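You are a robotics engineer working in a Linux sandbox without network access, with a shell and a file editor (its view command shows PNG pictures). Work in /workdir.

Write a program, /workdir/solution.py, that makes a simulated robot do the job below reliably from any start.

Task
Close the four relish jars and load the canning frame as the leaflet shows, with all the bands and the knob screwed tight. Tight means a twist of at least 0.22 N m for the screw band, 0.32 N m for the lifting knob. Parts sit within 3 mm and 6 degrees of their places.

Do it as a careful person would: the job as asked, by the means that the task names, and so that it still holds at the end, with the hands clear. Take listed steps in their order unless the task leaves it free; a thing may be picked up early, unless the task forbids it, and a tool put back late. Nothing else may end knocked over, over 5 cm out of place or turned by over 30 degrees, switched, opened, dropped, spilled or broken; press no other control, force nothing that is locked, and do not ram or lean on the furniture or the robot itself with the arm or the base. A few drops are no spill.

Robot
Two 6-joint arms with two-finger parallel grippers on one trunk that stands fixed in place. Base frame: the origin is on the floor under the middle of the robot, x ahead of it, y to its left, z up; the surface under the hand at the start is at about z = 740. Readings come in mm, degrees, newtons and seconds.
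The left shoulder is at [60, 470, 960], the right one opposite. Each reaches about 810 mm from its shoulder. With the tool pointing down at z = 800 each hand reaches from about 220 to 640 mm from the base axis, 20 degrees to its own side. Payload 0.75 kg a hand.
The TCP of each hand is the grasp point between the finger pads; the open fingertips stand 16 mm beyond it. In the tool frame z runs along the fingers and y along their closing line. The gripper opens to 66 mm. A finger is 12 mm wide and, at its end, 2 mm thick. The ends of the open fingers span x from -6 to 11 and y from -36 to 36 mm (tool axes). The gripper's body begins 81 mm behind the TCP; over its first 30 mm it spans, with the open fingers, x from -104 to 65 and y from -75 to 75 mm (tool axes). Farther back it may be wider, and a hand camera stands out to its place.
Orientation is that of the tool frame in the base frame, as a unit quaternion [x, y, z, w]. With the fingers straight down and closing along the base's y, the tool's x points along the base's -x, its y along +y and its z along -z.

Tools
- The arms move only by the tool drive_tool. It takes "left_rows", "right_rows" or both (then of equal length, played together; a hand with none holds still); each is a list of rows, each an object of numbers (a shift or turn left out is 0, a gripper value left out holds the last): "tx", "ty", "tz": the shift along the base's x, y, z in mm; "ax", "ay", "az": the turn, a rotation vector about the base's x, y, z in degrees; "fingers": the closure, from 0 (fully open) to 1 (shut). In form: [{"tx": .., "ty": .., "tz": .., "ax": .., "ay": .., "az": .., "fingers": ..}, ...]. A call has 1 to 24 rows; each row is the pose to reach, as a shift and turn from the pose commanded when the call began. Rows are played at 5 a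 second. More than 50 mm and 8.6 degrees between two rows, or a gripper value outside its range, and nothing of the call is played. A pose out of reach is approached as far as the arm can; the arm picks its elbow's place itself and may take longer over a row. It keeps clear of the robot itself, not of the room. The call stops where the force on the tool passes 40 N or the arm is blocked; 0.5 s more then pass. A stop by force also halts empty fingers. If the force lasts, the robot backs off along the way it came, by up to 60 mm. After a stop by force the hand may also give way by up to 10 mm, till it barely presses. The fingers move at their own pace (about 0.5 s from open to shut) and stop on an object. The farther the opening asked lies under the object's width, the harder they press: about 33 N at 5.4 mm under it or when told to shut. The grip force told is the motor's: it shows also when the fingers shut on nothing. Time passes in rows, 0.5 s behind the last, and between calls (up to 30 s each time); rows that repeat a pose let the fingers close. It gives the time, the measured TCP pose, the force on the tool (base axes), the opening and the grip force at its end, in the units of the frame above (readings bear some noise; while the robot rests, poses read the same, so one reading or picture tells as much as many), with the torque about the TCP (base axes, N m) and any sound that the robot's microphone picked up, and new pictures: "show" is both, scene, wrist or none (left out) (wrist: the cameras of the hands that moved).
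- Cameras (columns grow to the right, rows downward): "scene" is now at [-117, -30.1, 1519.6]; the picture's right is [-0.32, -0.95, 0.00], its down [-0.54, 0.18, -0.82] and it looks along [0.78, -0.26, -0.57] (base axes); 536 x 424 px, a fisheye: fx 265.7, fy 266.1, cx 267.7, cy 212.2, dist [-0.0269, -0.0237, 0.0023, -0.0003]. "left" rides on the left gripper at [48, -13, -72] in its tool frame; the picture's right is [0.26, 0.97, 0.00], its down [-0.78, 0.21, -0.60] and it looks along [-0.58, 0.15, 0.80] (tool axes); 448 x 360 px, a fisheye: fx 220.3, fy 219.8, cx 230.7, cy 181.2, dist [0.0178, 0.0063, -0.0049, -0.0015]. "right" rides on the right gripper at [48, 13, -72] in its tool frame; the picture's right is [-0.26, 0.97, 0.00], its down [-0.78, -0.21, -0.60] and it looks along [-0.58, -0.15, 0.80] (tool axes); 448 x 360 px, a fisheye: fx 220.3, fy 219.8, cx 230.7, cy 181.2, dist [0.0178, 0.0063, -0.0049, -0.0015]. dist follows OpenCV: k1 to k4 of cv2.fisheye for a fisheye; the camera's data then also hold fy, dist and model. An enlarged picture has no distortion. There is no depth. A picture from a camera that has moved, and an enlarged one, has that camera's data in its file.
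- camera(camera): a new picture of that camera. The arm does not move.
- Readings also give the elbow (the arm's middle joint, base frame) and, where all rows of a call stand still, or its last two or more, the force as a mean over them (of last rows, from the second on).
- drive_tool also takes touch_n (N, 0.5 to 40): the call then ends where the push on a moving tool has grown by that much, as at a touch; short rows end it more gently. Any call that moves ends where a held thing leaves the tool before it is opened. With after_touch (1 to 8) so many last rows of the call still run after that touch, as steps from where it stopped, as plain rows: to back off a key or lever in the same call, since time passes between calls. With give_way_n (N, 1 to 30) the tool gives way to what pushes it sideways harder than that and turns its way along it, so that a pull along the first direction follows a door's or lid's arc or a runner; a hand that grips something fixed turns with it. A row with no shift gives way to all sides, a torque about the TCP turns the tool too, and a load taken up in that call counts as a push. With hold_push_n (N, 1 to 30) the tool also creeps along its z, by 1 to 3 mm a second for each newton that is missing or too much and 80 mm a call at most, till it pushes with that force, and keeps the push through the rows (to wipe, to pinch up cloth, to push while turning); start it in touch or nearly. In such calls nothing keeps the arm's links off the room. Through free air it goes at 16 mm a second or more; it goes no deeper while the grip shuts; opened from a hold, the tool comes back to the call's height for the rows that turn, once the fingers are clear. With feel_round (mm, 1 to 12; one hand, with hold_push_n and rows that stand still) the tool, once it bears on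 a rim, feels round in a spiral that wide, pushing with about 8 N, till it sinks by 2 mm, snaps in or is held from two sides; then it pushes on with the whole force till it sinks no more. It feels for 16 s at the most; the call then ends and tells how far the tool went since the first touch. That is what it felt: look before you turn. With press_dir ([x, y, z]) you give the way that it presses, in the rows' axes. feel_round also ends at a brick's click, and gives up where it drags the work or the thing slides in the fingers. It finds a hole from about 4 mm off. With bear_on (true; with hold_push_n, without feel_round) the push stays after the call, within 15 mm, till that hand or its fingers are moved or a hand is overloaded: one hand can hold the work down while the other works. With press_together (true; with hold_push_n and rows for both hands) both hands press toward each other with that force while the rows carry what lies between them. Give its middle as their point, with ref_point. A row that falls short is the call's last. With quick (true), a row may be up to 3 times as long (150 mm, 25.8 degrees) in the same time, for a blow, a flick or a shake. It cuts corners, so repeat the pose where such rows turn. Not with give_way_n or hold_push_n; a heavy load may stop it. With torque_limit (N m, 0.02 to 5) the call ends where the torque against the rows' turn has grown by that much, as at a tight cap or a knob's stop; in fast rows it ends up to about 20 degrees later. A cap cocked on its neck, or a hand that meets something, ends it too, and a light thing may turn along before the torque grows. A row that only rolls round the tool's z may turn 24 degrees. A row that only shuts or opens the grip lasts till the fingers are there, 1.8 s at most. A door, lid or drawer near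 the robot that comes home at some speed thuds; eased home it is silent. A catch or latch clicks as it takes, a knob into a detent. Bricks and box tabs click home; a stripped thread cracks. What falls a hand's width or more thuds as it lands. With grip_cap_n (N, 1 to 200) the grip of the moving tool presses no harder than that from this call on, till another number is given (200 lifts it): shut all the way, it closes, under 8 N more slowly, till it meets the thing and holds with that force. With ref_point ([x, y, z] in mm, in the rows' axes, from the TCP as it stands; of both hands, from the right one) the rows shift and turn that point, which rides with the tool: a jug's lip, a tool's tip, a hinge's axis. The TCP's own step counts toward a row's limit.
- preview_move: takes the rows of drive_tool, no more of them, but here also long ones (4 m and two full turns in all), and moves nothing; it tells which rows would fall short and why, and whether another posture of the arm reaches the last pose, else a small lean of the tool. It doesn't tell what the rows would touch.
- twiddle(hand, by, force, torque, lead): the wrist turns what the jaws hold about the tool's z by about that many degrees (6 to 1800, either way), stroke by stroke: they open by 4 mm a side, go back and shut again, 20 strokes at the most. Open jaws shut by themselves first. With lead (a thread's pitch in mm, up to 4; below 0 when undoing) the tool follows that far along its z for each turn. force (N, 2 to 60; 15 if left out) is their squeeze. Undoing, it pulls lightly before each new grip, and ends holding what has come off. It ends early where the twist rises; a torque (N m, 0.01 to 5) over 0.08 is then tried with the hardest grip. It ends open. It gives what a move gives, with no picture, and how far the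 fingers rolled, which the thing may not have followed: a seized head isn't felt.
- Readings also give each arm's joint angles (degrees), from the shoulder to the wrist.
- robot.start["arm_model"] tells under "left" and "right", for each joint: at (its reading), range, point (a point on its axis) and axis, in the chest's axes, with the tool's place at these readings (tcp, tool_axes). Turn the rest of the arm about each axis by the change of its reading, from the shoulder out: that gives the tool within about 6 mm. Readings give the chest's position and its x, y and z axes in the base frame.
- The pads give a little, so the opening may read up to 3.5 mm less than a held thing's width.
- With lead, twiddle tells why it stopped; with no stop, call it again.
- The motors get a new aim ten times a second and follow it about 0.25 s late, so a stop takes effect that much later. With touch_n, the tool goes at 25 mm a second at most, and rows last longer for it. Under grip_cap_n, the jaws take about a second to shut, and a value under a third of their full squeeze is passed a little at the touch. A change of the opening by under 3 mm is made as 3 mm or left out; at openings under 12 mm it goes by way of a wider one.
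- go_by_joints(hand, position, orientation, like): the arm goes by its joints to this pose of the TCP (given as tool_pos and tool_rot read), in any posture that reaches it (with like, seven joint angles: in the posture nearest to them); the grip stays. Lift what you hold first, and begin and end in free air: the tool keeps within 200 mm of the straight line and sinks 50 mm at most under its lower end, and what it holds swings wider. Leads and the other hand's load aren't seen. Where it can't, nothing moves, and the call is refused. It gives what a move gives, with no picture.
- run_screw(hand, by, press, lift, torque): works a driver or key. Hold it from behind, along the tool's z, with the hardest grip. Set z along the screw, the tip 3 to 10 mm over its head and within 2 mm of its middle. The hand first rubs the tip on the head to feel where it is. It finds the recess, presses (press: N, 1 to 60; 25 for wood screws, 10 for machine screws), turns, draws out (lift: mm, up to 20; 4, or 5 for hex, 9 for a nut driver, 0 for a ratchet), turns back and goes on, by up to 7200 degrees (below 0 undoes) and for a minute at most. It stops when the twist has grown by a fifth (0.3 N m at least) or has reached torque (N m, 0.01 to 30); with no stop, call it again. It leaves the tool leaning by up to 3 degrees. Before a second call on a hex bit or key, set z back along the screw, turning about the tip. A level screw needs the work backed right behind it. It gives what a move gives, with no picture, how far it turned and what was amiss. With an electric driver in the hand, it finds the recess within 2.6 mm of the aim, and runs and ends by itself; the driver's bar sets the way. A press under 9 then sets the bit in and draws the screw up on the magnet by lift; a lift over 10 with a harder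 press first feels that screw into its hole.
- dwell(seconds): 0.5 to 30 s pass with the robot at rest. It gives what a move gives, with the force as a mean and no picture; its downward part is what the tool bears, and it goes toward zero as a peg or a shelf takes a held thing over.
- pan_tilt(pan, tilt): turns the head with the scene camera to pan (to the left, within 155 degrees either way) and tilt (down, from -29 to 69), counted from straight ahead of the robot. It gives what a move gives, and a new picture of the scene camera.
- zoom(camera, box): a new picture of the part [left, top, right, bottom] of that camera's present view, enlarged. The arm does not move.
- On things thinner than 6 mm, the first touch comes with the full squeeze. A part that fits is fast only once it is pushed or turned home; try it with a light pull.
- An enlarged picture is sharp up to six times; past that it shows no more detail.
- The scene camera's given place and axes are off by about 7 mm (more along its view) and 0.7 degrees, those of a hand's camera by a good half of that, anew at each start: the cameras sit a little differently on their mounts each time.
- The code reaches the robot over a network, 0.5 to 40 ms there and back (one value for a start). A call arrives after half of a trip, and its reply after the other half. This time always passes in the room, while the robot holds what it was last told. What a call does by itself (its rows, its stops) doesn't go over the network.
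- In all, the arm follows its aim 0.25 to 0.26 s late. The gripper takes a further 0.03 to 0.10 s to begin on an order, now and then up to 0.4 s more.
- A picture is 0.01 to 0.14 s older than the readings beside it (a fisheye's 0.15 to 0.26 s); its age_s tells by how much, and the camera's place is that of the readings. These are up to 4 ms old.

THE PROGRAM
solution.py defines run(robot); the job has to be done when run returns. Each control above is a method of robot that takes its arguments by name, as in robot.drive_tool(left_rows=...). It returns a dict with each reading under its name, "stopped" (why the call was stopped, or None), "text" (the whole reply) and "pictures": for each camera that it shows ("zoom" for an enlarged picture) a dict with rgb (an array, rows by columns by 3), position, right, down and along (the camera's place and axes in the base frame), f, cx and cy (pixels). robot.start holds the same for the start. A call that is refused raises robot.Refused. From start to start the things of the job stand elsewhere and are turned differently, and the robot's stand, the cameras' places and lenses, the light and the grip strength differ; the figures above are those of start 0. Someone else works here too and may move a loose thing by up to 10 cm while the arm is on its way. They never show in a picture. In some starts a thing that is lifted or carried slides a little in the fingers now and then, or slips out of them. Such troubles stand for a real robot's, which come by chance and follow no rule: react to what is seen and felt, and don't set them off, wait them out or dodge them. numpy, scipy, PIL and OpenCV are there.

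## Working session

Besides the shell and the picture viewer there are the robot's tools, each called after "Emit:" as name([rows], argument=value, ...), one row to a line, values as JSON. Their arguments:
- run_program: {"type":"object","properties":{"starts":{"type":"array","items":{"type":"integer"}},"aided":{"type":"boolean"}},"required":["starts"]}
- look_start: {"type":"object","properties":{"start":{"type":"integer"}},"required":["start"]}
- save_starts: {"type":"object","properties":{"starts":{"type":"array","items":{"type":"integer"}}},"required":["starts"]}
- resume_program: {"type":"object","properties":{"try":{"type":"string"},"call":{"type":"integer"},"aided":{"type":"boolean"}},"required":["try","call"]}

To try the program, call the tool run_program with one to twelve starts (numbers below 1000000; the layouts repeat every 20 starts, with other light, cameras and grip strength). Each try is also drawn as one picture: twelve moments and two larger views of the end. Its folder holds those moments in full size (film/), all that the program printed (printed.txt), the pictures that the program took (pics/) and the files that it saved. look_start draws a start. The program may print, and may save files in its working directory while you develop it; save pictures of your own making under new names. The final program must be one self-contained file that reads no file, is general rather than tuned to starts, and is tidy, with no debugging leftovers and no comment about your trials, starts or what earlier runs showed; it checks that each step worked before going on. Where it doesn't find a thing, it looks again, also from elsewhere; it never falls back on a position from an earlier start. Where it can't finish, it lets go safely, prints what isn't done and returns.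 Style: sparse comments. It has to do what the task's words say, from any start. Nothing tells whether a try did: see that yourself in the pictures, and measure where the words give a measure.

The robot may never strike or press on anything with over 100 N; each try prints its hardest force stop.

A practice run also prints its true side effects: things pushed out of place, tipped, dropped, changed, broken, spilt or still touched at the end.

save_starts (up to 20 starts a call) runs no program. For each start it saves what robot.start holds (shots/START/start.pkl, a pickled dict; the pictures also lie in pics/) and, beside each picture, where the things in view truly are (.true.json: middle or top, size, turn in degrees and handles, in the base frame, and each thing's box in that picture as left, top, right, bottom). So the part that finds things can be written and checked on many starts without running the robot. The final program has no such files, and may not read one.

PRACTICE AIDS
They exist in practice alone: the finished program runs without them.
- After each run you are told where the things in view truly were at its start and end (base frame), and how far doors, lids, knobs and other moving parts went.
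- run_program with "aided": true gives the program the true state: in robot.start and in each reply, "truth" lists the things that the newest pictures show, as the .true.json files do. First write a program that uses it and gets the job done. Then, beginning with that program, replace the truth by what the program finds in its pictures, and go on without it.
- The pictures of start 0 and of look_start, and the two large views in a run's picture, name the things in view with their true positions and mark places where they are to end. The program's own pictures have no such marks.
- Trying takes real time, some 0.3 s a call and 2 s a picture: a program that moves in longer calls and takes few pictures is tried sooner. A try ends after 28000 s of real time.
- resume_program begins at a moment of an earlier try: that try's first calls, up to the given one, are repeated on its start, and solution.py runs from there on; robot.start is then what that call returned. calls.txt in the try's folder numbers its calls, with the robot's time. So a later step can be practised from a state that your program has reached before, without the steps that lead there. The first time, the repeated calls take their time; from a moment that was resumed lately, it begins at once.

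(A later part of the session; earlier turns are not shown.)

```bash
cd /workdir; cut -c1-220 src/f_handle.py
```

```text
# ---------------------------------------------------------------- taking, carrying and setting down

class Hold(NamedTuple):
    height: float
    depth: float
    opening: float
    gap: float


# Where the pads meet a part, how far along the fingers that is, and the opening before and after.
HOLDS = {"base": Hold(102, 10, 34, 7), "plate": Hold(39, 11, 40, 19), "jar": Hold(49, 11, 66, 55),
         "ring": Hold(2, 14.5, 22, 3.5), "lid": Hold(10, 13, 58, 45.5), "band": Hold(12, 10, 65, 52),
         "cross": Hold(12, 10, 42, 23), "knob": Hold(16, 11, 50, 35)}
FACINGS = np.arange(-180, 180, 15)
LEANS = (0, 10, 15, 20, 25, 30, 35, 40, 45, 50)
CRUISE = TABLE + 148


class Grasp(NamedTuple):
    facing: float
    lean: float = 0.0
    roll: float = 0.0
    side: float = 0.0

    def pose(self, part):
        """Rings are taken by their wall, on this side; parts that get screwed, on the wrist's axis."""
        hold, R = HOLDS[part.kind], pointing(self.facing, self.lean, self.roll)
        point, x = apply(part.pose, (0, 0, hold.height)), 3.0
        if part.kind == "ring":
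            point = point + 21.6 * self.side * unit(np.cross(part.pose[:3, 2], R[:, 0] * (1, 1, 0)))
            x -= np.clip(18 * R[2, 0], -5, 5)
        elif part.kind in ("band", "knob") and not self.lean:
            x = 0.0
        return frame(point - R @ (x, 0, hold.depth), R)


def grasps(part, lean):
    """The ways to take a part at a lean, in sets that hold it alike."""
    sets = [[Grasp(facing, lean, roll, side) for facing in FACINGS]
            for roll in ((0, 180) if lean else (0,)) for side in ((1, -1) if part.kind == "ring" else (0,))]
    return [[g] for alike in sets for g in alike] if part.kind in ("plate", "cross") else sets


def placings(grip, point, yaw=None):
    """The tool's poses with the held part standing at a point."""
    return [standing(*point, turn) @ inv(grip) for turn in (FACINGS if yaw is None else yaw + np.arange(0, 360, 90))]


class Handler(Bench):
    def room(self, T, points, enough=10.0):
        """How clear of everything these points on the tool stay on their way down to a pose."""
        P, others = apply(T, points), [p for p in self.parts if all(p is not arm.held for arm in self.arms)]
        if P[:, 2].min() < TABLE - 2:
            return min(0.0, P[:, 2].min() - TABLE + 3)
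        return min(clearance(P + height * UP, others, enough) for height in (0, 12, 35))

    def aloft(self, arm, T, points):
        """The pose over this one at which the points pass over everything on the table."""
        return arm.drawn_in(up(T, max(0, CRUISE - apply(T, points)[:, 2].min())))

    def best(self, arm, poses, points, extra=None):
        """The cost and the index of the pose that is easiest to reach and has room."""
        costs = np.array([arm.strain(T) for T in poses]) + (0 if extra is None else extra)
        best = np.inf, None
        for k in np.argsort(costs):
            if costs[k] >= best[0]:
                break
            if self.passable(arm, [arm.drawn_in(up(poses[k], 60)), self.aloft(arm, poses[k], points)], points, 8):
                room = self.room(poses[k], points)
                if room > 1.5 and costs[k] + 10 / room - 1 < best[0]:
                    best = costs[k] + 10 / room - 1, k
        return best

    def free_spots(self, part, steepest):
        """Places from which the left hand gets on better with a part, each with its cost, the cheapest first."""
        low, high = self.top
        spots = lattice((*low + 60, TABLE), (*high - 60, TABLE), 18)
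        reach = np.linalg.norm((spots - self.left.shoulder)[:, :2], axis=1)
        lean = np.maximum(reach - 558, 0) / 4
        costs = np.linalg.norm(spots - part.at, axis=1) / 150 + (lean / 15) ** 2 + 4 * (lean > steepest)
        costs[(reach < 330) | (reach > np.clip(norm((part.at - self.left.shoulder)[:2]) - 30, 558, 650))] = np.inf
        disc = np.vstack([circle(r, z, n=r)[0] for r in (8, 20, 32, 44) for z in (5, 20)])
        others, found = [p for p in self.parts if p is not part], []
        for k in np.argsort(costs)[:np.isfinite(costs).sum()]:
            if all(norm(spots[k] - other) > 24 for _, other in found) and clearance(disc + spots[k], others, 3) > 2:
                found.append((costs[k], spots[k]))
        return found

    def staging(self, arm, part, grip, spots):
        """The cost and the tool's pose for setting a part down on one of the spots."""
        points = np.vstack([hand_points(HOLDS[part.kind].opening), apply(grip, BULKS[part.kind].points)])
        parts, self.parts = self.parts, [p for p in self.parts if p is not part]
        low, high = self.top
        on_top = lambda P: np.all((P[:, :2] > low + 10) & (P[:, :2] < high - 10))
        best = np.inf, None
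        for price, spot in spots:
            if price < best[0] and norm((spot - arm.shoulder)[:2]) < 590 + 200 * norm(grip[2, :2]):
                poses = [T for T in placings(grip, spot) if on_top(apply(T @ grip, BULKS[part.kind].points))]
                cost, k = self.best(arm, poses, points)
                if cost + price < best[0]:
                    best = cost + price, poses[k]
        self.parts = parts
        return best

    def plan(self, part, arms, steepest, then):
        """The cheapest arm and grasp, where then(arm, grip) prices what is to follow."""
        points, best = hand_points(HOLDS[part.kind].opening), (np.inf, None, None)
        for lean in (lean for lean in LEANS if lean <= steepest):
            price = (lean / 15) ** 2
            for arm in arms:
                for alike in grasps(part, lean) if price < best[0] else ():
                    cost, k = self.best(arm, [g.pose(part) for g in alike], points)
                    if cost + price < best[0]:
                        cost += price + then(arm, inv(alike[k].pose(part)) @ upright(part.pose, part.at[2]))
                        if cost < best[0]:
                            best = cost, arm, alike[k]
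        return best[1:]

    def travel(self, arm, T, opening=None):
        """Goes up, across and down to a pose."""
        self.use(arm)
        points = arm.points(max(arm.gap, opening or 0))
        start, end = self.aloft(arm, arm.pose, points), self.aloft(arm, T, points)
        middle = (start[:3, 3] + end[:3, 3]) / 2
        routes = [[], [up(start, 70), up(end, 70)]]
        routes += [[frame(middle + (-back, 0, rise), X[:3, :3])] for back in (0, 70) for rise in (0, 70)
                   for X in (start, end)]
        for stops in routes + [[self.ready(arm)]] * (arm.held is None or arm.held.kind != "jar"):
            stops = [start, *stops, end]
            across = [X for a, b in zip(stops, stops[1:]) for X in arm.path(a, b, 25 if arm.held else 40)]
            if self.passable(arm, across, points):
                break
        else:
            raise Trouble(f"the {arm.side} arm has no way there")
        way = across + arm.path(end, T, 22)
        if start[2, 3] > arm.pose[2, 3] + 2:
            way = arm.path(arm.pose, up(arm.pose, start[2, 3] - arm.pose[2, 3]), 18) + way
        arm.follow(way, fingers=None if opening is None else 1 - opening / 66)

    def retire(self, arm):
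        if not arm.parked:
            self.travel(arm, self.ready(arm))

    def park(self, arm):
        if self.parts and not arm.parked and norm(arm.pose[:3, 3] - self.ready(arm)[:3, 3]) > 30:
            self.retire(arm)
        super().park(arm)

    def feel_table(self, arm):
        """Touches the table on a free spot, to learn how far the fingertips reach beyond the camera."""
        low, high = self.top
        spots = lattice((*low + 30, TABLE), (*high - 30, TABLE), 15)
        spots = spots[np.argsort(np.abs(np.linalg.norm((spots - arm.shoulder)[:, :2], axis=1) - 460))]
        for spot in spots[:400]:
            T = frame(spot + 16 * UP, pointing(bearing(spot - arm.shoulder)))
            if self.room(up(T, 2), hand_points(20), 25) > 18 and self.best(arm, [up(T, 2)], hand_points(20))[1] == 0:
                self.travel(arm, up(T, 18), 20)
                if not arm.lower(spot - 7 * UP, 2, 2.2) and arm.at[2] < TABLE + 6:
                    note("table", arm.side, arm.at - spot, arm.force)
                    arm.errors[[8, 11]] -= arm.at[2] - TABLE
                    arm.pose = arm.true_pose(arm.q, arm.errors)
                return

    def close_on(self, arm, part, grasp, sight):
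        """Brings the fingers round a part, guided by two looks, and shuts them."""
        hold = HOLDS[part.kind]
        self.travel(arm, up(grasp.pose(part), 62), hold.opening)
        sight(16)
        arm.move(up(grasp.pose(part), 22), 12)
        sight(0)
        if self.room(grasp.pose(part), hand_points(hold.opening)) < -1.5:
            raise Trouble(f"there is no room for the fingers at the {part.kind}")
        point = apply(grasp.pose(part), arm.tip)
        arm.settle(point + 22 * UP, 1.0, 6)
        arm.lower(point, 3, 3)
        note("at grasp", part.kind, grasp, arm.at - point, arm.force)
        if arm.at[2] > point[2] + 3:
            raise Trouble(f"the fingers met something above the {part.kind}")
        grip = inv(arm.pose) @ part.pose
        arm.set_fingers(0, 4)
        if abs(arm.gap - hold.gap) > 2.6:
            arm.set_fingers(hold.opening)
            raise Trouble(f"the fingers missed the {part.kind}")
        grip[1, 3] -= apply(grip, (0, 0, hold.height))[1] - 21.6 * np.sign(grip[1, 3]) * (part.kind == "ring")
        return grip

    def take(self, arm, part, grasp):
        arm.grip = self.close_on(arm, part, grasp, lambda half: self.look(arm, part, half, 3 + half / 4))
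        arm.held, part.on, part.level = part, None, TABLE
        arm.move(up(arm.pose, 28), 8)
        self.check_grip(arm)

    def release(self, arm, opening=None):
        part = arm.held
        part.pose = arm.pose @ arm.grip
        arm.set_fingers(opening or HOLDS[part.kind].opening)
        arm.held = None

    def set_down(self, arm, steepest=0):
        """Stands the held part on a free spot."""
        part, grip = arm.held, arm.grip
        part.pose = arm.pose @ grip
        if part.kind == "ring":
            grip = inv(arm.pose) @ upright(part.pose, apply(part.pose, BULKS["ring"].points)[:, 2].min())
        _, T = self.staging(arm, part, grip, self.free_spots(part, steepest))
        if T is None:
            raise Trouble(f"there is no free spot for the {part.kind}")
        self.travel(arm, up(T, 16))
        point = apply(T, arm.tip)
        arm.lower(point - 7 * UP, 3, 2.5)
        note("set down", part.kind, arm.at - point, arm.force)
        if arm.at[2] > point[2] + 8:
            raise Trouble("something lies on the free spot")
        arm.bear(1)
        self.release(arm)
        part.pose = upright(part.pose, TABLE)
        arm.move(up(arm.pose, 30), 10)

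    def fetch(self, part, seat, yaw=None, steepest=0):
        """Gets a part into the left hand so that it can be placed; if need be by way of free spots."""
        points = hand_points(HOLDS[part.kind].opening)
        for _ in range(4):
            arm, grasp = self.plan(part, [self.left], steepest,
                                   lambda arm, grip: self.best(arm, placings(grip, seat, yaw), points)[0])
            direct = arm is not None
            if not direct:
                spots = self.free_spots(part, steepest)
                arm, grasp = self.plan(part, self.arms, 50, lambda arm, grip: self.staging(arm, part, grip, spots)[0])
            if arm is None:
                raise Trouble(f"the {part.kind} is out of reach")
            note("fetch", part.kind, part.at, arm.side, direct, grasp)
            self.take(arm, part, grasp)
            if direct and tilt_of(part.pose) < 5:
                return
            self.set_down(arm, steepest)
        raise Trouble(f"the {part.kind} could not be taken level")

    def drag_plan(self, gain):
        """Arm, grasp and the shifts by which the frame gets nearer to where the left hand works best."""
        base = self.one("base")
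        others = [p for p in self.parts if p not in self.stack(base)]
        outline = apply(base.pose, np.vstack([P for z in (4, 12) for P, _ in square(86, z)]))
        sweep = circle(192, TABLE + 175)[0]
        low, high = self.top

        def cost(spot):
            reach = norm((spot - self.left.shoulder)[:2])
            cramped = max(0, -clearance(sweep + spot * (1, 1, 0), self.of("rails"), 1))
            return max(0, reach - 475) + 3 * max(0, 430 - reach) + cramped + .15 * max(0, 330 - spot[1])

        def leg(a, b):
            return [a + (b - a) * t for t in np.linspace(1, 0, int(norm(b - a) / 12) + 2)]

        shifts = square_grid(270, 10)
        corners = outline[:, :2].min(0), outline[:, :2].max(0)
        shifts = shifts[np.all((corners[0] + shifts[:, :2] > low + 15) & (corners[1] + shifts[:, :2] < high - 15), 1)]
        costs = np.array([cost(base.at + s) + .05 * norm(s) for s in shifts])
        margin = min(9, clearance(outline, others, 10) - 1)
        points = hand_points(HOLDS["base"].opening)
        for k in np.argsort(costs):
            if costs[k] > cost(base.at) - gain:
                break
            if clearance(outline + shifts[k], others, 13) < 12:
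                continue
            for via in np.array([(0, 0, 0), (30, 0, 0), (60, 0, 0), (60, 60, 0)]):
                way = leg(via, shifts[k]) + leg(0 * via, via)
                if all(clearance(outline + s, others, 13) > margin for s in way):
                    break
            else:
                continue
            for lean in LEANS + (55,):
                for arm in self.arms:
                    alike = [g for each in grasps(base, lean) for g in each]
                    poses = [g.pose(base) for g in alike]
                    extra = [max(arm.strain(frame(s) @ T) for s in (shifts[k], (via + shifts[k]) / 2, via)) for T in poses]
                    _, n = self.best(arm, poses, points, extra)
                    if n is not None and all(clearance(apply(frame(s) @ poses[n], points), others, 6) > 5 for s in way):
                        return arm, alike[n], [via, shifts[k]][not via.any():]
        return None

    def look_at_frame(self, arm, half, aside=None):
        base = self.one("base")
        self.look(arm, base, half, aside or 3 + half / 4, base.at + 60 * UP, 130)

    def drag(self, gain=35):
        """Slides the frame by its post."""
        plan, base = self.drag_plan(gain), self.one("base")
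        if plan is None:
            return False
        arm, grasp, shifts = plan
        note("drag", base.at, shifts[-1], arm.side, grasp, shifts)
        origin = base.at
        self.close_on(arm, base, grasp, lambda half: self.look_at_frame(arm, half))
        start, held = arm.at, frame((origin - base.at) * (1, 1, 0)) @ arm.pose
        try:
            for shift in shifts:
                arm.move(frame(shift) @ held, 5)
                note("dragged", arm.at - apply(frame(shift) @ held, arm.tip), arm.force)
                arm.settle(apply(frame(shift) @ held, arm.tip), 4, 6, 4)
                note("dragged", arm.at - apply(frame(shift) @ held, arm.tip), arm.force)
        finally:
            self.shift(base, frame((arm.at - start) * (1, 1, 0)))
        arm.relax()
        arm.set_fingers(HOLDS["base"].opening)
        arm.move(up(arm.pose, 50), 15)
        self.look_at_frame(arm, 16)
        return True
```

```bash
cd /workdir; cut -c1-220 src/g_job.py
```

```text
# ---------------------------------------------------------------- the steps of the leaflet

ORDER = ("plate", "jar", "ring", "lid", "band", "cross", "knob")
LEVELS = {"plate": 6, "jar": 6, "ring": 78, "lid": 76, "band": 71.5, "cross": 90.5, "knob": 108.5}
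HOLES = PITCH * np.array([(1, 1), (1, -1), (-1, 1), (-1, -1)])
PECKS = [np.zeros(3)] + [r * heading(a) for r, n in ((1, 6), (2, 10)) for a in np.arange(n) * 360 / n]
STROKE = 160


def across(off):
    """The facings at which the fingers close about along this direction."""
    return [bearing(off) + turn + slant for turn in (90, -90) for slant in (0, 12, -12)]


class Job(Handler):
    def seat(self, kind, on, aside=(0, 0)):
        """Where the underside of a part belongs."""
        return apply(on.pose, (*aside, 0)) * (1, 1, 0) + (TABLE + LEVELS[kind]) * UP

    def bare_jar(self, kind):
        return next(jar for jar in self.of("jar") if all(p.on is not jar for p in self.of(kind)))

    def next_part(self, kind):
        if not self.loose(kind):
            self.search_by_hand(kind)
        if not self.loose(kind):
            raise Trouble(f"a {kind} is missing")
        return min(self.loose(kind), key=lambda p: norm(p.at - self.one("base").at))

    def place_of(self, part):
        if part.kind == "jar":
            return min((self.seat("jar", part.on, hole) for hole in HOLES), key=lambda seat: norm(seat - part.at))
        return self.seat(part.kind, part.on)

    def attach(self, part, on, above=0.0):
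        part.on, part.level = on, TABLE + LEVELS[part.kind] + above
        part.pose = upright(part.pose, part.level)

    def detach(self, part):
        """Counts a part as loose again, so that it is taken and placed anew."""
        part.on, part.level = None, part.at[2]
        raise Trouble(f"the {part.kind} does not sit as it should")

    def bring(self, seat, entry, sight, yaw=None, R=None):
        """Holds the part just over its seat, having seen both from aside and from there."""
        arm = self.left
        free = R is None
        if free:
            poses = placings(arm.grip, seat() + 5 * UP, yaw and yaw())
            _, k = self.best(arm, poses, hand_points(HOLDS[arm.held.kind].opening))
            if k is None:
                raise Trouble(f"the {arm.held.kind} can't be placed as it is held")
            R = poses[k][:3, :3]

        def pose(height):
            turn = yaw_of(frame(R=R) @ arm.grip)
            turn += wrap(yaw() - turn, 90) if yaw else 0
            if free:
                return standing(*seat() + height * UP, turn) @ inv(arm.grip)
            return frame(seat() + height * UP - R @ arm.grip[:3, 3], R)

        high = max(entry + 28, CRUISE - 15 - seat()[2])
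        aside = frame(-28 * R[:, 0] * (1, 1, 0)) @ pose(high)
        self.travel(arm, aside if self.passable(arm, [aside], arm.points(), 8) else pose(high))
        sight(14, 5)
        arm.follow(arm.path(arm.pose, pose(high), 15) + arm.path(pose(high), pose(entry + 13), 12))
        sight(0, 1)
        arm.move(pose(entry + 9), 5)
        return apply(pose(0), arm.tip)

    def insert(self, point, entry, spacing, bite=4.0):
        """Lowers the held part till it is in by so much; where it meets a rim, it tries next to it."""
        arm = self.left
        for peck in PECKS:
            aim = point + spacing * peck
            arm.settle(aim + (entry + 6) * UP, .35 * spacing, 4.5, 5)
            arm.lower(aim + (entry - bite - 1) * UP, 2.5, 2.5)
            note("peck", arm.held.kind, spacing * peck[:2], arm.at - point, arm.force)
            if arm.at[2] < point[2] + entry - bite:
                return aim
            arm.move(up(arm.pose, 11), 6)
        raise Trouble(f"the {arm.held.kind} does not go in")

    def push_home(self, point, turn=0.0):
        arm = self.left
        for attempt in range(6):
            arm.lower(point - 5 * UP, 3, 3)
            note("home", arm.held.kind, arm.at - point, arm.force)
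            if arm.at[2] < point[2] + 3.5:
                return arm.bear(1)
            arm.bear(7)
            arm.wiggle(3 + attempt, turn * (1 + attempt / 2))
        raise Trouble(f"the {arm.held.kind} does not go down")

    def leave(self, on, height, above=0.0):
        arm, part = self.left, self.left.held
        self.release(arm)
        self.attach(part, on, above)
        arm.move(up(arm.pose, height), 10)

    def hover(self, point, opening, facings=FACINGS, x=3.0):
        """The easiest upright pose with the fingertips round a point."""
        poses = [frame(point - pointing(f) @ (x, 0, 16), pointing(f)) for f in facings]
        _, k = self.best(self.left, poses, hand_points(opening)[hand_points(opening)[:, 2] < 0])
        if k is None:
            raise Trouble("the frame is out of the left hand's reach")
        return poses[k]

    def compare(self, part, root, spread, radius=None):
        """Measures a part against what bears it, in one picture; tells whether it was seen."""
        arm, before = self.left, [p.pose for p in self.parts]
        point = part.at + .6 * part.shape.height * UP
        view = arm.hide_fingers(arm.picture(point, radius or 1.5 * part.shape.radius + 10), arm.gap)
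        self.shift(part, frame(seek(view, self.stack(part), self.parts, 7)))
        if self.measure([view], root, 2.5, freed=(part, spread)) > .4:
            return True
        for other, pose in zip(self.parts, before):
            other.pose = pose
        return False

    def misfit(self, part, radius=None):
        """How far a part is off its place, and its axis; one that is not there is given up for lost."""
        for attempt in range(2):
            root = part.on if part.on.kind == "jar" else self.one("base")
            if self.compare(part, root, (3, 3, 3, 7, 7, 5), radius):
                off = part.at - self.place_of(part)
                note("sits", part.kind, off, part.pose[:2, 2] * 57.3)
                return off, part.pose[:3, 2]
            self.view_from_above(part, 60 + 60 * attempt)
            self.look_at_frame(self.left, 16)
        self.parts.remove(part)
        raise Trouble(f"the {part.kind} is not on the {part.on.kind}")

    def askew(self, part):
        return wrap(yaw_of(part.pose) - yaw_of(part.on.pose) - 45 * (part.kind == "cross"), 90)

    def confirm(self, part, aside, rise, tilt, radius=None):
        off, _ = self.misfit(part, radius)
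        if norm(off[:2]) > aside or off[2] > rise or tilt_of(part.pose) > tilt:
            self.detach(part)
        part.pose = upright(part.pose, part.level)

    def sight_frame(self, half, aside):
        self.look_at_frame(self.left, half, aside)

    def sight_jar(self, jar):
        return lambda half, aside: self.look(self.left, jar, half, aside, jar.at + 78 * UP, 48)

    def sight_post(self, half, aside):
        base = self.one("base")
        self.look(self.left, base, half, aside, base.at + 95 * UP, 75)

    def place_plate(self):
        self.drag(25)
        arm, base, plate = self.left, self.one("base"), self.next_part("plate")
        seat, yaw = lambda: self.seat("plate", base), lambda: yaw_of(base.pose)
        self.fetch(plate, seat(), yaw(), 50)
        point = self.bring(seat, 84, self.sight_frame, yaw)
        self.push_home(self.insert(point, 84, 2.8, 8), 2.5)
        self.leave(base, 90)

    def check_plate(self, plate):
        self.confirm(plate, 3, 5, 3)
        note("plate yaw", self.askew(plate))
        if abs(self.askew(plate)) > 4:
            self.detach(plate)

    def place_jar(self):
        arm, plate = self.left, self.one("plate")
        self.drag(40)
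        holes = [h for h in HOLES if all(norm(jar.at - self.seat("jar", plate, h)) > 20 for jar in self.of("jar"))]
        hole = min(holes, key=lambda h: norm(self.seat("jar", plate, h) - arm.shoulder))
        self.next_part("jar")
        jar = min(self.loose("jar"), key=lambda p: norm(p.at[:2] - (self.top[0, 0] + 150, plate.at[1] + 100)))
        seat = lambda: self.seat("jar", plate, hole)
        self.fetch(jar, seat(), None, 0 if norm((seat() - arm.shoulder)[:2]) < 570 else 35)
        point = self.bring(seat, 24, self.sight_frame)
        self.push_home(self.insert(point, 24, 2.0, 7))
        self.leave(plate, 60)

    def check_jar(self, jar):
        self.confirm(jar, 5, 6, 6, 75)

    def place_ring(self):
        """Hooks the ring's far side over the jar's lip and lets the near side down."""
        while self.drag(12):
            pass
        arm, jar = self.left, self.bare_jar("ring")
        seat = lambda: self.seat("ring", jar)
        self.fetch(self.next_part("ring"), seat() + 10 * UP)
        side = np.sign(arm.grip[1, 3])
        level = frame(arm.grip[:3, 3], pointing(0))
        poses = [T @ frame(R=rot((10 * side, 0, 0))) for T in placings(level, seat() + 15 * UP)]
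        _, k = self.best(arm, poses, hand_points(14))
        if k is None:
            raise Trouble("the frame is out of the left hand's reach")
        R = poses[k][:3, :3]
        far = side * unit(R[:, 1] * (1, 1, 0))
        point = self.bring(lambda: seat() + 2 * far + 3.3 * UP, 6, self.sight_jar(jar), R=R)
        arm.settle(point + 12 * UP, .4, 4)
        arm.lower(point, 2, 2.5)
        note("ring down", arm.at - point, arm.force)
        arm.nudge(arm.steps_for(0, point - 3.5 * far - arm.at), 2)
        ring = arm.held
        self.release(arm, 14)
        self.attach(ring, jar)
        ring.pose = frame(seat())
        arm.move(up(arm.pose, 25), 8)

    def view_from_above(self, part, height=30):
        T = self.hover(part.at + (part.shape.height + height) * UP, 60)
        self.move_near(frame(-20 * T[:3, 0]) @ T, 66)

    def move_near(self, T, opening):
        """Goes to a pose over the frame; directly if that is close by and clear."""
        arm = self.left
        path = arm.path(arm.pose, T, 12)
        if not arm.parked and norm(T[:3, 3] - arm.pose[:3, 3]) < 70 and arm.passes(path) and all(
                clearance(apply(X, hand_points(w)), self.parts, 4) > 3 for X in path for w in (round(arm.gap), opening)):
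            arm.follow(path, fingers=1 - opening / 66)
        else:
            self.travel(arm, T, opening)

    def touch(self, point, opening, facings=FACINGS, x=3.0, stay=False):
        """Sets the fingertips down on something at about this point; tells how much higher that is."""
        arm = self.left
        self.move_near(up(self.hover(point, opening, facings, x), 16), opening)
        point = point - x * arm.pose[:3, 0]
        arm.settle(point + 14 * UP, .5, 4)
        arm.lower(point - 5 * UP, 2, 2.2)
        note("touch", arm.at - point, arm.force)
        height = arm.at[2] - point[2]
        if not stay:
            arm.move(up(arm.pose, 20), 8)
        return height

    def pinch(self, point, off, wide, narrow):
        """Closes the fingers evenly round a point, along the line on which something lies off it."""
        arm = self.left
        self.move_near(up(self.hover(point, wide, across(off)), 22), wide)
        point = point - 3 * arm.pose[:3, 0]
        arm.settle(point + 18 * UP, .4, 4)
        if arm.lower(point, 2.5, 2.2) or arm.at[2] < point[2] + 2:
            arm.settle(point, .4, 4, 3)
            arm.set_fingers(narrow, 4)
            note("pinch", arm.at - point, arm.gap)
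            arm.set_fingers(wide)
        arm.move(up(arm.pose, 24), 8)

    def check_ring(self, ring):
        jar = ring.on
        for _ in range(6):
            self.view_from_above(ring)
            off, axis = self.misfit(ring)
            if norm(off[:2]) < 1.0 and off[2] < 1.3 and norm(axis[:2]) < .04:
                return self.attach(ring, jar)
            if norm(off[:2]) > 9:
                break
            if norm(off[:2]) > 1.0:
                self.pinch(jar.at + 69 * UP, off, 60, 44)
            else:
                self.touch(jar.at + 76 * UP, 42, across(axis))
        self.detach(ring)

    def place_lid(self):
        arm, jar = self.left, self.bare_jar("lid")
        seat = lambda: self.seat("lid", jar)
        self.fetch(self.next_part("lid"), seat() + 4 * UP, None, 25)
        point = self.bring(seat, 6, self.sight_jar(jar))
        arm.settle(point + 10 * UP, .35, 2.5)
        arm.lower(point, 2.5, 2.5)
        note("lid down", arm.at - point, arm.force)
        arm.bear(1)
        self.leave(jar, 20)

    def check_lid(self, lid):
        jar = lid.on
        for _ in range(4):
            self.view_from_above(lid)
            off, _ = self.misfit(lid)
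            if norm(off[:2]) > 7:
                break
            if norm(off[:2]) > 2:
                self.pinch(self.place_of(lid) + 8 * UP, off, 62, 45)
            elif self.touch(self.place_of(lid) + 12 * UP, 24) < 1.8:
                return self.attach(lid, jar)
        self.detach(lid)

    def grip_to_turn(self, part):
        """Takes a band or the knob where it sits, with the wrist wound back."""
        arm, hold = self.left, HOLDS[part.kind]
        T = Grasp(bearing(part.at - arm.shoulder), 0, -STROKE).pose(part)
        self.move_near(up(T, 26), hold.opening - 3)
        (self.sight_jar(part.on) if part.kind == "band" else self.sight_post)(4, 2)
        point = apply(Grasp(0).pose(part), arm.tip) * (1, 1, 0) + (part.level + hold.height + hold.depth - 16) * UP
        arm.settle(point + 22 * UP, .5, 5)
        arm.lower(point, 3, 3)
        arm.set_fingers(0, 4)
        note("regrip", part.kind, arm.at - point, arm.gap, part.at[2] - part.level)
        if abs(arm.gap - hold.gap) > 2.6:
            raise Trouble(f"the fingers missed the {part.kind}")

    def turn(self, part, press, limit, steps):
        """Turns what the fingers hold as far as the wrist goes, or till the twist passes a limit."""
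        arm = self.left
        arm.bear(press)
        top = arm.at[2]
        for _ in range(steps):
            arm.load(press * UP, .6, 2 * STROKE / steps)
            note("turn", part.kind, arm.at - part.at, arm.force, arm.twist)
            if arm.twist > limit:
                break
        part.level = max(part.level - max(0.0, top - arm.at[2]), TABLE + LEVELS[part.kind])

    def let_go(self, part):
        arm = self.left
        arm.bear(0)
        arm.set_fingers(HOLDS[part.kind].opening - 3)
        part.pose = upright(part.pose, part.level)
        arm.move(up(arm.pose, 24), 8)

    def place_band(self):
        arm, jar = self.left, self.bare_jar("band")
        seat = lambda: self.seat("band", jar)
        self.fetch(self.next_part("band"), seat() + 6 * UP, None, 25)
        point = self.insert(self.bring(seat, 16.5, self.sight_jar(jar)), 16.5, 1.4)
        for radius in 3, 4, 5:
            arm.lower(point, 2.5, 2.5)
            note("band down", arm.at - point, arm.force)
            if arm.at[2] < point[2] + 6.5:
                break
            arm.bear(7)
            arm.wiggle(radius, 0)
        arm.bear(1)
        self.leave(jar, 24, np.clip(arm.at[2] - point[2], 5, 12))

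    def twist_band(self, band, side):
        """Turns the band by the fingertips on its top, pressing the jar down and against its hole so that it holds."""
        arm, twists = self.left, [0.0] * 3
        try:
            for k in range(20):
                x, y = arm.pose[:3, :2].T
                arm.load(31.5 * UP + (k > 1) * (7 * side * y + x * np.clip(arm.force @ x, -5, 5)), .6, 3.5 * (k > 3), .5)
                lever = (band.at - arm.at) / 1e3
                twists.append(arm.twist - max(0, np.cross(lever, arm.force)[2]))
                note("twist", lever * 1e3, arm.force, twists[-1])
                if np.mean(twists[-3:]) > .32 or norm(lever[:2]) > .008:
                    break
        except Trouble:
            arm.relax()
        arm.bear(1)
        arm.move(up(arm.pose, 20), 8)
        return max(np.convolve(twists, np.ones(3) / 3))

    def centre_jar(self, band):
        jar = band.on
        for _ in range(3):
            self.view_from_above(band)
            self.compare(jar, jar.on.on, (3, 3, .02, .02, .02, .1), 85)
            off = jar.at - self.place_of(jar)
            note("centre", off, judge())
            if norm(off[:2]) < 1.2:
                return
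            self.pinch(band.at - off * (1, 1, 0) + 7 * UP, off, 64, 48)
            self.shift(jar, frame(-off * (1, 1, 0)))

    def check_band(self, band):
        arm, jar, best = self.left, band.on, 0.0
        for attempt in range(8):
            for _ in range(0 if best > .15 else 2 if band.level > TABLE + LEVELS["band"] + 3 else 1):
                self.grip_to_turn(band)
                self.turn(band, 12, .2, 4)
                self.let_go(band)
            self.view_from_above(band)
            self.sight_jar(jar)(4, 2)
            height = self.touch(self.place_of(band) + 19 * UP, 45, [bearing(band.at - arm.shoulder) + 20], 1.5, True)
            self.attach(band, jar, max(0.0, height))
            if height > 2.5:
                arm.move(up(arm.pose, 20), 8)
                continue
            best = max(best, self.twist_band(band, (-1) ** attempt))
            note("tight", best)
            if best > max(.26, .3 - .01 * attempt):
                self.attach(band, jar)
                return self.centre_jar(band)
        raise Trouble("a band does not get tight")

    def place_cross(self):
        arm, base, cross = self.left, self.one("base"), self.next_part("cross")
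        seat, yaw = lambda: self.seat("cross", base), lambda: yaw_of(base.pose) + 45
        self.fetch(cross, seat(), yaw(), 10)
        point = self.bring(seat, 27.5, self.sight_post, yaw)
        self.push_home(self.insert(point, 27.5, 2.8, 8))
        self.leave(base, 50)

    def check_cross(self, cross):
        self.confirm(cross, 3, 4, 5)
        note("cross yaw", self.askew(cross))
        if abs(self.askew(cross)) > 3.5:
            self.detach(cross)

    def place_knob(self):
        """Starts the knob on its thread, and lets go only once it holds against a light pull."""
        arm, base, knob = self.left, self.one("base"), self.next_part("knob")
        seat = lambda: self.seat("knob", base)
        self.fetch(knob, seat() + 10 * UP)
        for peck in PECKS[:7]:
            point = self.bring(seat, 9.5, self.sight_post, R=pointing(bearing(base.at - arm.shoulder), 0, -STROKE))
            arm.settle(point + 1.3 * peck + 14 * UP, .3, 2.5)
            note("checkpoint", "knob")
            arm.lower(point + 1.3 * peck, 2, 2.5)
            note("knob down", arm.at - point, arm.force)
            self.turn(knob, 6, .4, 4)
            if arm.held_down():
                arm.bear(0)
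                self.leave(base, 24, 4)
                knob.pose = frame(seat() + 4 * UP)
                return
        raise Trouble("the knob does not take the thread")

    def check_knob(self, knob):
        arm = self.left
        for _ in range(12):
            self.grip_to_turn(knob)
            self.turn(knob, 12, .4, 8)
            twist = arm.twist
            if twist > .4:
                arm.load(12 * UP, .6, 8)
                twist = arm.twist
            note("tight", twist, knob.level - TABLE)
            self.let_go(knob)
            if twist > .4:
                return
        raise Trouble("the knob does not get tight")

    def recover(self):
        """Frees the hands, and looks at the table afresh."""
        for arm in self.arms:
            if not arm.parked:
                arm.relax()
                if arm.held and abs(arm.gap - HOLDS[arm.held.kind].gap) < 2.6:
                    self.set_down(arm)
                elif arm.squeeze > 5:
                    arm.held = None
                    arm.set_fingers(min(66, arm.gap + 12))
                arm.held = None
        self.survey()

    def begin(self):
        for arm in self.arms:
            self.park(arm)
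        self.head.face_table(50)
        self.calibrate(self.survey())
        for arm in self.arms:
            self.feel_table(arm)
        self.survey()

    def advance(self, kind):
        part = next((p for p in self.of(kind) if p.on and not p.done), None)
        if part is None:
            getattr(self, f"place_{kind}")()
        else:
            getattr(self, f"check_{kind}")(part)
            part.done = True
            note("checkpoint", kind + str(sum(p.done for p in self.of(kind))))

    def work(self):
        for kind in ORDER:
            setbacks, upset = 0, False
            while sum(p.done for p in self.of(kind)) < self.COUNTS[kind]:
                try:
                    if upset:
                        self.recover()
                    upset = False
                    self.advance(kind)
                except Trouble as trouble:
                    note("trouble", trouble)
                    setbacks, upset = setbacks + 1, True
                    if setbacks > 8:
                        raise
        self.survey()
```

```bash
cd /workdir; cut -c1-220 dev/devlib.py; cat mk.sh lg.sh; cat dev/mock.py; cat allmock.sh; cat tr.py dbg.py ed.py
```

```text
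import pickle, os, time, base64, traceback, copy
np.set_printoptions(precision=1,suppress=True,linewidth=200)
KIND={'canning frame base':'base','jar spacer plate':'plate','corn relish jar':'jar','sealing ring':'ring','jar lid':'lid','hold-down cross':'cross','screw band':'band','lifting knob':'knob'}
class Spy:
    def __init__(s,r): s.r=r; s.n=0; s.start=r.start; s.Refused=r.Refused; s.last=r.start; s.truth=r.start.get('truth'); s.clock=0
    def __getattr__(s,name):
        f=getattr(s.r,name)
        def g(**k):
            rep=f(**k); s.n+=1; s.last=rep; s.clock=rep.get('clock',s.clock)
            if rep.get('truth'): s.truth=rep['truth']
            if rep.get('stopped') or rep.get('sound'): log('STOP',rep.get('stopped'),rep.get('sound'))
            return rep
        return g
G={'troubles':0,'max':3,'stop':None}
class Halt(Exception): pass
def log(*a):
    with open('log.txt','a') as f: print(f'[{G["spy"].n}]',*[round(x,2) if isinstance(x,float) else x for x in a],file=f)
def tr(kind,at):
    c=[t for t in G['spy'].truth or [] if KIND.get(t['name'])==kind]
    return min(c,key=lambda t:norm(t['centre'][:2]-at[:2])) if c else None
def err(p):
    t=tr(p.kind,p.at)
    if not t or norm(t['centre'][:2]-p.at[:2])>45+90*(p.kind=='base'): return ''
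    return f"err {apply(p.pose,(0,0,p.shape.height/2))-t['centre']} tilt {tilt_of(p.pose):.0f}/{t['tilt']}"+(f" yaw {wrap(yaw_of(p.pose)-t['yaw']-45*(p.kind=='cross'),90):.1f}" if p.kind in SQUARE else '')
def draw(view,outlines,name):
    im=np.clip(view.rgb*110,0,255).astype(np.uint8)[...,::-1].copy()
    im[view.clear==0]=im[view.clear==0]//4*3+np.uint8([30,0,30])
    for o in outlines:
        if not len(o) or o.view is not view: continue
        P,uv,n,g=o.project(); _,_,off,cl=o.measure(4)
        for p,f,c in zip(uv,off,cl):
            cv2.circle(im,(int(p[0]*16),int(p[1]*16)),14,(0,255,0) if abs(f)<1.5 and c>.3 else (255,0,255),-1,cv2.LINE_AA,4)
    cv2.putText(im,f'{G["spy"].n} {name}',(4,14),0,.5,(0,255,255),1)
    os.makedirs('dbg',exist_ok=True); cv2.imwrite(f'dbg/{G["spy"].n:04d}_{name}.jpg',im,[cv2.IMWRITE_JPEG_QUALITY,88])
def note(tag,*a):
    if tag in('measure','grip'):
        part,loose,O,views,share=a
        if len(views)>1 or views[0].q is None: return
        draw(views[0],O,f'{tag}_{part.kind}'); h=views[0].owner.held
        log(tag,part.kind,f'{share:.2f}',offset(part.pose,loose[part][0])[[0,1,2,5]],err(part),*(['| held',f'{agreement(O,[h]):.2f}',offset(h.pose,loose[h][0])[:3],err(h)] if h in loose and tag!='grip' else []),*([inv(vi
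    elif tag=='checkpoint':
        checkpoint(G['job'],a[0])
        if a[0]==G['stop']: raise Halt()
    elif tag=='trouble':
        log('TROUBLE',a[0],[f'{f.name}' for f in traceback.extract_tb(a[0].__traceback__)][2:]); G['troubles']+=1; print(G['spy'].n,'trouble',a[0])
        if G['troubles']>=G['max']: raise Halt()
    else: log(tag,*a)
def checkpoint(b,tag):
    def plain(o): return {k:v for k,v in o.__dict__.items() if k not in('lens','held','robot','shape','on')}
    ix=lambda p: b.parts.index(p) if p in b.parts else None
    d=dict(arms=[plain(a) for a in b.arms],held=[ix(a.held) for a in b.arms],head=plain(b.head),job={k:v for k,v in b.__dict__.items() if k not in('robot','left','right','arms','head','parts')},
           parts=[plain(p) for p in b.parts],on=[ix(p.on) for p in b.parts],n=b.robot.n,lens=[{**o.lens.__dict__,'rgb':None,'clear':None} for o in (b.left,b.right,b.head)])
    os.makedirs('ck',exist_ok=True); pickle.dump(d,open(f'ck/{tag}.pkl','wb')); log('CHECKPOINT',tag,f'clock {b.robot.clock} real {time.time()-G["t0"]:.0f}'); G['last']=tag
    if tag[:4] in('band','cros','knob','end'): log('JUDGE',judge())
def restore(robot,d):
    b=Job.__new__(Job); b.robot=robot; robot.n=d['n']; b.__dict__.update(d['job'])
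    def new(c,x): o=c.__new__(c); o.__dict__.update(x); return o
    b.left,b.right=b.arms=tuple(new(Arm,x) for x in d['arms']); b.head=new(Head,d['head']); b.parts=[new(Part,{**Part(x['kind'],None).__dict__,**x}) for x in d['parts']]
    for p,k in zip(b.parts,d['on']): p.on=None if k is None else b.parts[k]
    for o,l in zip((b.left,b.right,b.head),d['lens']): o.robot=robot; o.lens=new(View,l)
    for a,h in zip(b.arms,d['held']): a.held=None if h is None else b.parts[h]
    return b
_call=Arm.call
def traced(s,name,**k):
    rep=_call(s,name,**k); st=[f.name for f in traceback.extract_stack()[:-1]]; st=st[st.index('run')+1:] if 'run' in st else st
    G['pending']=(s,dict(n=s.robot.n,side=s.side,stack=st,clock=rep['clock'],q=s.q,raw=np.array(rep[s.side+'_joint angles'])[s.JOINTS],reading=s.reading,command=s.command,pose=s.pose,at=s.at,force=s.force,moment=s.moment
    return rep
_drive=Arm.drive
def drive(s,*a,**k):
    try: return _drive(s,*a,**k)
    finally:
        if G.get('pending'):
            d=G.pop('pending')[1]; d['qc']=s.q_command
            with open('trace.pkl','ab') as f: pickle.dump(d,f)
            if d['text']: log('TEXT',d['text'])
Arm.call,Arm.drive=traced,drive
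BLOB=None
def go(job): job.work()
def run(robot):
    robot=G['spy']=Spy(robot); G['t0']=time.time()
    job=G['job']=restore(robot,pickle.loads(base64.b64decode(BLOB))) if BLOB else Job(robot)
    try:
        if not BLOB:
            job.begin()
            for p in job.parts: log(p.kind,p.at,err(p))
            leaflet(job); note('checkpoint','begun')
        go(job)
    except Halt: pass
    except Exception: log(traceback.format_exc()); print(traceback.format_exc()[-300:])
    print('last',G.get('last'),'real',round(time.time()-G['t0'])); checkpoint(job,'end')
def judge():
    T=G['spy'].truth or []; by=lambda k:[t for t in T if KIND.get(t['name'])==k]; c=lambda t:np.array(t['centre'],float); out=[]
    for ref in ('base','plate'):
        if by(ref):
            B=standing(*c(by(ref)[0]),by(ref)[0]['yaw']); rel=[apply(inv(B),c(j)) for j in by('jar')]
            out.append(f"jars/{ref} "+' '.join(f"{norm(np.abs(r[:2])-41):.1f}" for r in rel if norm(r[:2])<70))
    if by('base'):
        b=by('base')[0]
        for k in ('plate','cross','knob'):
            for t in by(k):
                if norm((c(t)-c(b))[:2])<30: out.append(f"{k} {norm((c(t)-c(b))[:2]):.1f} z{c(t)[2]:.1f} t{t['tilt']} y{wrap(t['yaw']-b['yaw'],90):.0f}")
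    for k in ('ring','lid','band'):
        s=[f"{norm((c(t)-c(j))[:2]):.1f}/z{c(t)[2]:.1f}/t{t['tilt']}"+(f"/a{wrap(t['yaw']-j['yaw']):.0f}" if k=='band' else '') for j in by('jar') for t in by(k) if norm((c(t)-c(j))[:2])<20]
        if s: out.append(k+' '+' '.join(s))
    return ' | '.join(out)
def dump(view,name):
    job=G['job']; os.makedirs('views',exist_ok=True)
    pickle.dump(dict(view={**{k:v for k,v in view.__dict__.items() if k!='owner'},'rgb':view.rgb.astype(np.float16)},parts=[(p.kind,p.pose,p.level,job.parts.index(p.on) if p.on else None) for p in job.parts],truth=G['spy
def leaflet(job):
    r=job.one('rails'); job.robot.zoom(camera='scene',box=job.head.lens.box(r.at+(330,100,200),60))
    log('LEAF',[(np.array(t['centre'])-r.at,t['size'],t['yaw'],t.get('tilt'),t.get('foot_top_z')) for t in G['spy'].truth or [] if 'leaf' in t['name']],r.at,yaw_of(r.pose))
#!/bin/bash
# mk.sh "python overrides" [RUN TAG]
cd /workdir
cat src/[a-g]_*.py dev/devlib.py > solution.py
if [ -n "$2" ]; then f=$(ls runs/$2*/ck/$3.pkl); echo "BLOB='$(base64 -w0 $f)'" >> solution.py; python -c "import pickle;print('$f call',pickle.load(open('$f','rb'))['n'])"; fi
if [ -f "dev/$1.py" ]; then cat dev/$1.py >> solution.py; else echo "$1" >> solution.py; fi
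python -m py_compile solution.py
#!/bin/bash
# lg.sh RUN [from] [to] [exclude]
for d in /workdir/runs/$1*; do echo "== $d"; awk -F'[][]' -v a=${2:-48} -v b=${3:-99999} '($2>=a && $2<=b) || $0 !~ /^\[/' $d/log.txt | grep -Ev "${4:-^zzz}" | sed -E 's/Grasp\(facing=(np.int64\()?(-?[0-9]+)\)?, lean=([0-9.]+), roll=([0-9.-]+), side=([0-9.-]+)\)/G(\2,\3,\4,\5)/; s/  +/ /g; s/\[ /[/g; s/measure/m/; s/ tilt 0\/0//g' | cut -c1-190; done
import os,glob,json,pickle,sys,time,traceback
for f in sorted(glob.glob('src/[a-g]_*.py')): exec(open(f).read())
exec(open('dev/util.py').read())
V=len(sys.argv)==2
L=[]
judge=lambda:0
def note(tag,*a):
    if V and tag in('fetch','drag','trouble'): print(tag,*a)
    if tag=='fetch': L.append(f"{a[0][0]}{'' if a[3] else a[2][0].upper()}{a[4].lean:.0f}")
    if tag=='drag': L.append(f"DRAG{a[2][0]}{a[3].lean:.0f}>{norm((a[0]+a[1])[:2]-(60,470)):.0f}")
    if tag=='trouble' and 'no way' in str(a[0]):
        tb=a[0].__traceback__
        while tb.tb_next: tb=tb.tb_next
        v=tb.tb_frame.f_locals; arm=v['arm']
        L.append(str([(k,X[:3,3].round(),arm.angles(X)[0][3:].round(),round(arm.angles(X)[1]),round(clearance(apply(X,v['points']),v['self'].of('rails'),9))) for k,X in(('from',arm.pose),('start',v['start']),('end',v['end']),('T',v['T']))]).replace('array','')+str([f.name for f in traceback.extract_tb(a[0].__traceback__)][2:]))
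    if tag=='trouble': L.append(f'!!{a[0]}'); raise SystemError
class MArm(Arm):
    def follow(s,path,rest=1,fingers=None):
        if fingers is not None: s.gap=66*(1-fingers)
        for T in path:
            if s.strain(T,1)==np.inf: L.append(f'?reach{s.angles(T)[0][3:].round()},{s.angles(T)[1]:.0f}'); break
        for T in path[:-3]:
            if s.job.dragging: break
            O=[p for p in s.job.parts if p is not s.held and not(s.held and s.held.kind in('plate','cross','knob') and p.kind=='base') and not (s.held and s.held.kind=='jar' and p.kind in('plate',))]
            c=[(clearance(apply(T,s.points()),[p],5),p.kind) for p in O]
            if min(c)[0]<-.5: L.append(f'?hit:{min(c)[1]}{min(c)[0]:.0f}:{traceback.extract_stack()[-2].name}/{traceback.extract_stack()[-3].name}'); break
        s.pose=path[-1]
    def jump(s,T): s.pose=T
    def settle(s,p,*a): s.pose=frame(p-s.at)@s.pose
    def lower(s,p,*a):
        p=p.copy(); n=traceback.extract_stack()[-2].name; p[2]+={'set_down':7,'push_home':5,'touch':5}.get(n,0); s.settle(p); return True
    def bear(s,*a): pass
    wiggle=relax=nudge=load=bear
    def steps_for(s,*a): return 0
    twist=.5
    def held_down(s): return True
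    def set_fingers(s,o,*a):
        s.gap=o or HOLDS[s.job.kind].gap; s.job.dragging=(o==0 and s.job.kind=='base')
class MJob(Job):
    dragging=False
    def look(s,*a,**k): pass
    def check_grip(s,arm): arm.held.pose=arm.pose@arm.grip
    def close_on(s,arm,part,*a): s.kind=part.kind; return super().close_on(arm,part,*a)
    def grip_to_turn(s,part): s.kind=part.kind; super().grip_to_turn(part)
    def misfit(s,part,*a,**k): return np.zeros(3),UP
    def compare(s,*a,**k): return 1
    def survey(s): 
        for a in s.arms: s.park(a)
    def turn(s,part,*a):
        s.left.pose=s.left.pose@frame(R=rot((0,0,2*STROKE)))
        for t in range(0,360,30):
            c=clearance(apply(s.left.pose@frame(R=rot((0,0,t))),hand_points(53)),s.of('rails'),5)
            if c<4: L.append(f'?sweep{c:.0f}'); break
        part.level=TABLE+LEVELS[part.kind]
    def let_go(s,part): s.left.gap=HOLDS[part.kind].opening-3; s.left.pose=up(s.left.pose,24); part.pose=upright(part.pose,part.level)
    def twist_band(s,band,side): s.left.pose=up(s.left.pose,20); return .4
class R: pass
for n in map(int,sys.argv[1:]):
    r=R(); r.start=pickle.load(open(f'shots/{n}/start.pkl','rb'))
    T=[]
    for f in glob.glob(f'shots/{n}/pics/*.true.json'):
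        d=json.load(open(f)); d=d if isinstance(d,list) else d.get('things',d)
        for p in truth_parts([t for t in d if t['name'] in KIND]):
            if all(norm(p.at-q.at)>2 for q in T): T.append(p)
    j=MJob(r); j.left,j.right=j.arms=tuple(MArm(r,s) for s in('left','right'))
    for a in j.arms: a.job=j; a.parked=True
    m=np.mean([p.at for p in T if p.kind=='ring'],0); c=[p.at for p in T if p.kind=='cross'][0]
    rails=Part('rails',standing(round((m[0]-425)/50)*50+425,m[1]-8)); j.parts=[rails]+T
    rng=np.random.default_rng(n)
    for p in T:
        if p.kind=='ring' and p.tilt>3: p.pose=nudged(up(p.pose,5),np.r_[0,0,0,0,p.tilt*np.sign(p.at[0]-rails.at[0]),0])
    for k,cnt in j.COUNTS.items():
        while len(j.of(k))<cnt:
            p=Part(k,standing(*(rails.at[:2]+rng.uniform((-25,-560),(300,-200)))))
            if clearance(apply(p.pose,BULKS[k].points),j.parts)>22 and norm(p.at[:2]-(60,-470))<705: j.parts.append(p)
    L.clear(); t=time.time()
    a=topview(j,str(n))
    try:
        for a_ in j.arms[::-1]:
            a_.picture=lambda: a_.pose
            L.append('sw'+','.join(f"{norm((X[:3,3]-a_.shoulder)[:2]):.0f}" for X in list(j.sweep(a_))))
        if not os.environ.get('DRY'): j.work()
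    except SystemError: pass
    print(n,rails.at[:2].round(),f'{time.time()-t:.0f}s',' '.join(L),j.one('base').at[:2].round(),flush=True)
    cv2.imwrite(f'tmp/lay{n}a.png',a); cv2.imwrite(f'tmp/lay{n}b.png',topview(j,str(n)))
#!/bin/bash
cd /workdir; export OMP_NUM_THREADS=1 OPENBLAS_NUM_THREADS=1
(timeout 570 python dev/mock.py 0 1 2 3 4 5 6 7 8 9 > tmp/m1.txt 2>&1 &  timeout 570 python dev/mock.py 10 11 12 13 14 15 16 17 18 19 > tmp/m2.txt 2>&1; wait); cat tmp/m1.txt tmp/m2.txt | cut -c1-${1:-700}
import sys,glob,pickle,numpy as np
np.set_printoptions(precision=1,suppress=True,linewidth=220,sign=' ',floatmode='fixed')
def load(run):
    run=sorted(glob.glob('/workdir/runs/*'))[-1] if run=='-' else glob.glob(f'/workdir/runs/{run}*')[0]
    f=open(run+'/trace.pkl','rb'); T=[]
    try:
        while True: T.append(pickle.load(f))
    except EOFError: return T
if __name__=='__main__':
    a,b=int(sys.argv[2]),int(sys.argv[3])
    for d in load(sys.argv[1]):
        if a<=d['n']<=b:
            st=[s for s in d['stack'] if s not in('drive','call','nudge','follow','<lambda>')]
            print(d['n'],st[-1][:7].ljust(7),d['at'],'F',d['force'],'lag',(d['qc']-d['q']+d['sag']),f"Mz {d['moment'][2]:.2f} gap {d['gap']:.0f}")
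import sys,glob,cv2,numpy as np
run=sys.argv[1] if sys.argv[1]!='-' else sorted(glob.glob('/workdir/runs/*'))[-1]
if not run.startswith('/'): run=glob.glob(f'/workdir/runs/{run}*')[0]
fs=sorted(glob.glob(run+'/dbg/*.jpg')); sel=sys.argv[2] if len(sys.argv)>2 else 'True'
fs=[f for f in fs if eval(sel,dict(n=int(f.split('/')[-1][:4]),t=f.split('/')[-1][5:-4]))]
c=int(sys.argv[3]) if len(sys.argv)>3 else 4; S=int(sys.argv[4]) if len(sys.argv)>4 else 400
fs=fs[:24]; M=np.zeros((S*((len(fs)+c-1)//c),S*min(c,len(fs)),3),np.uint8)
for k,f in enumerate(fs):
    i=cv2.imread(f); s=S/max(i.shape[:2]); i=cv2.resize(i,None,fx=s,fy=s,interpolation=cv2.INTER_AREA if s<1 else cv2.INTER_CUBIC)[:S,:S]
    M[k//c*S:k//c*S+i.shape[0],k%c*S:k%c*S+i.shape[1]]=i
cv2.imwrite('/workdir/tmp/a.png',M)
import glob
def sub(f,a,b,n=1):
    f=glob.glob(f'/workdir/src/{f}_*.py')[0] if len(f)==1 else f
    s=open(f).read(); assert a in s,(f,a); open(f,'w').write(s.replace(a,b,n))
def between(f,a,b,new):
    f=glob.glob(f'/workdir/src/{f}_*.py')[0] if len(f)==1 else f
    s=open(f).read(); i=s.index(a); j=s.index(b,i+1) if b else len(s); open(f,'w').write(s[:i]+new+s[j:])
```

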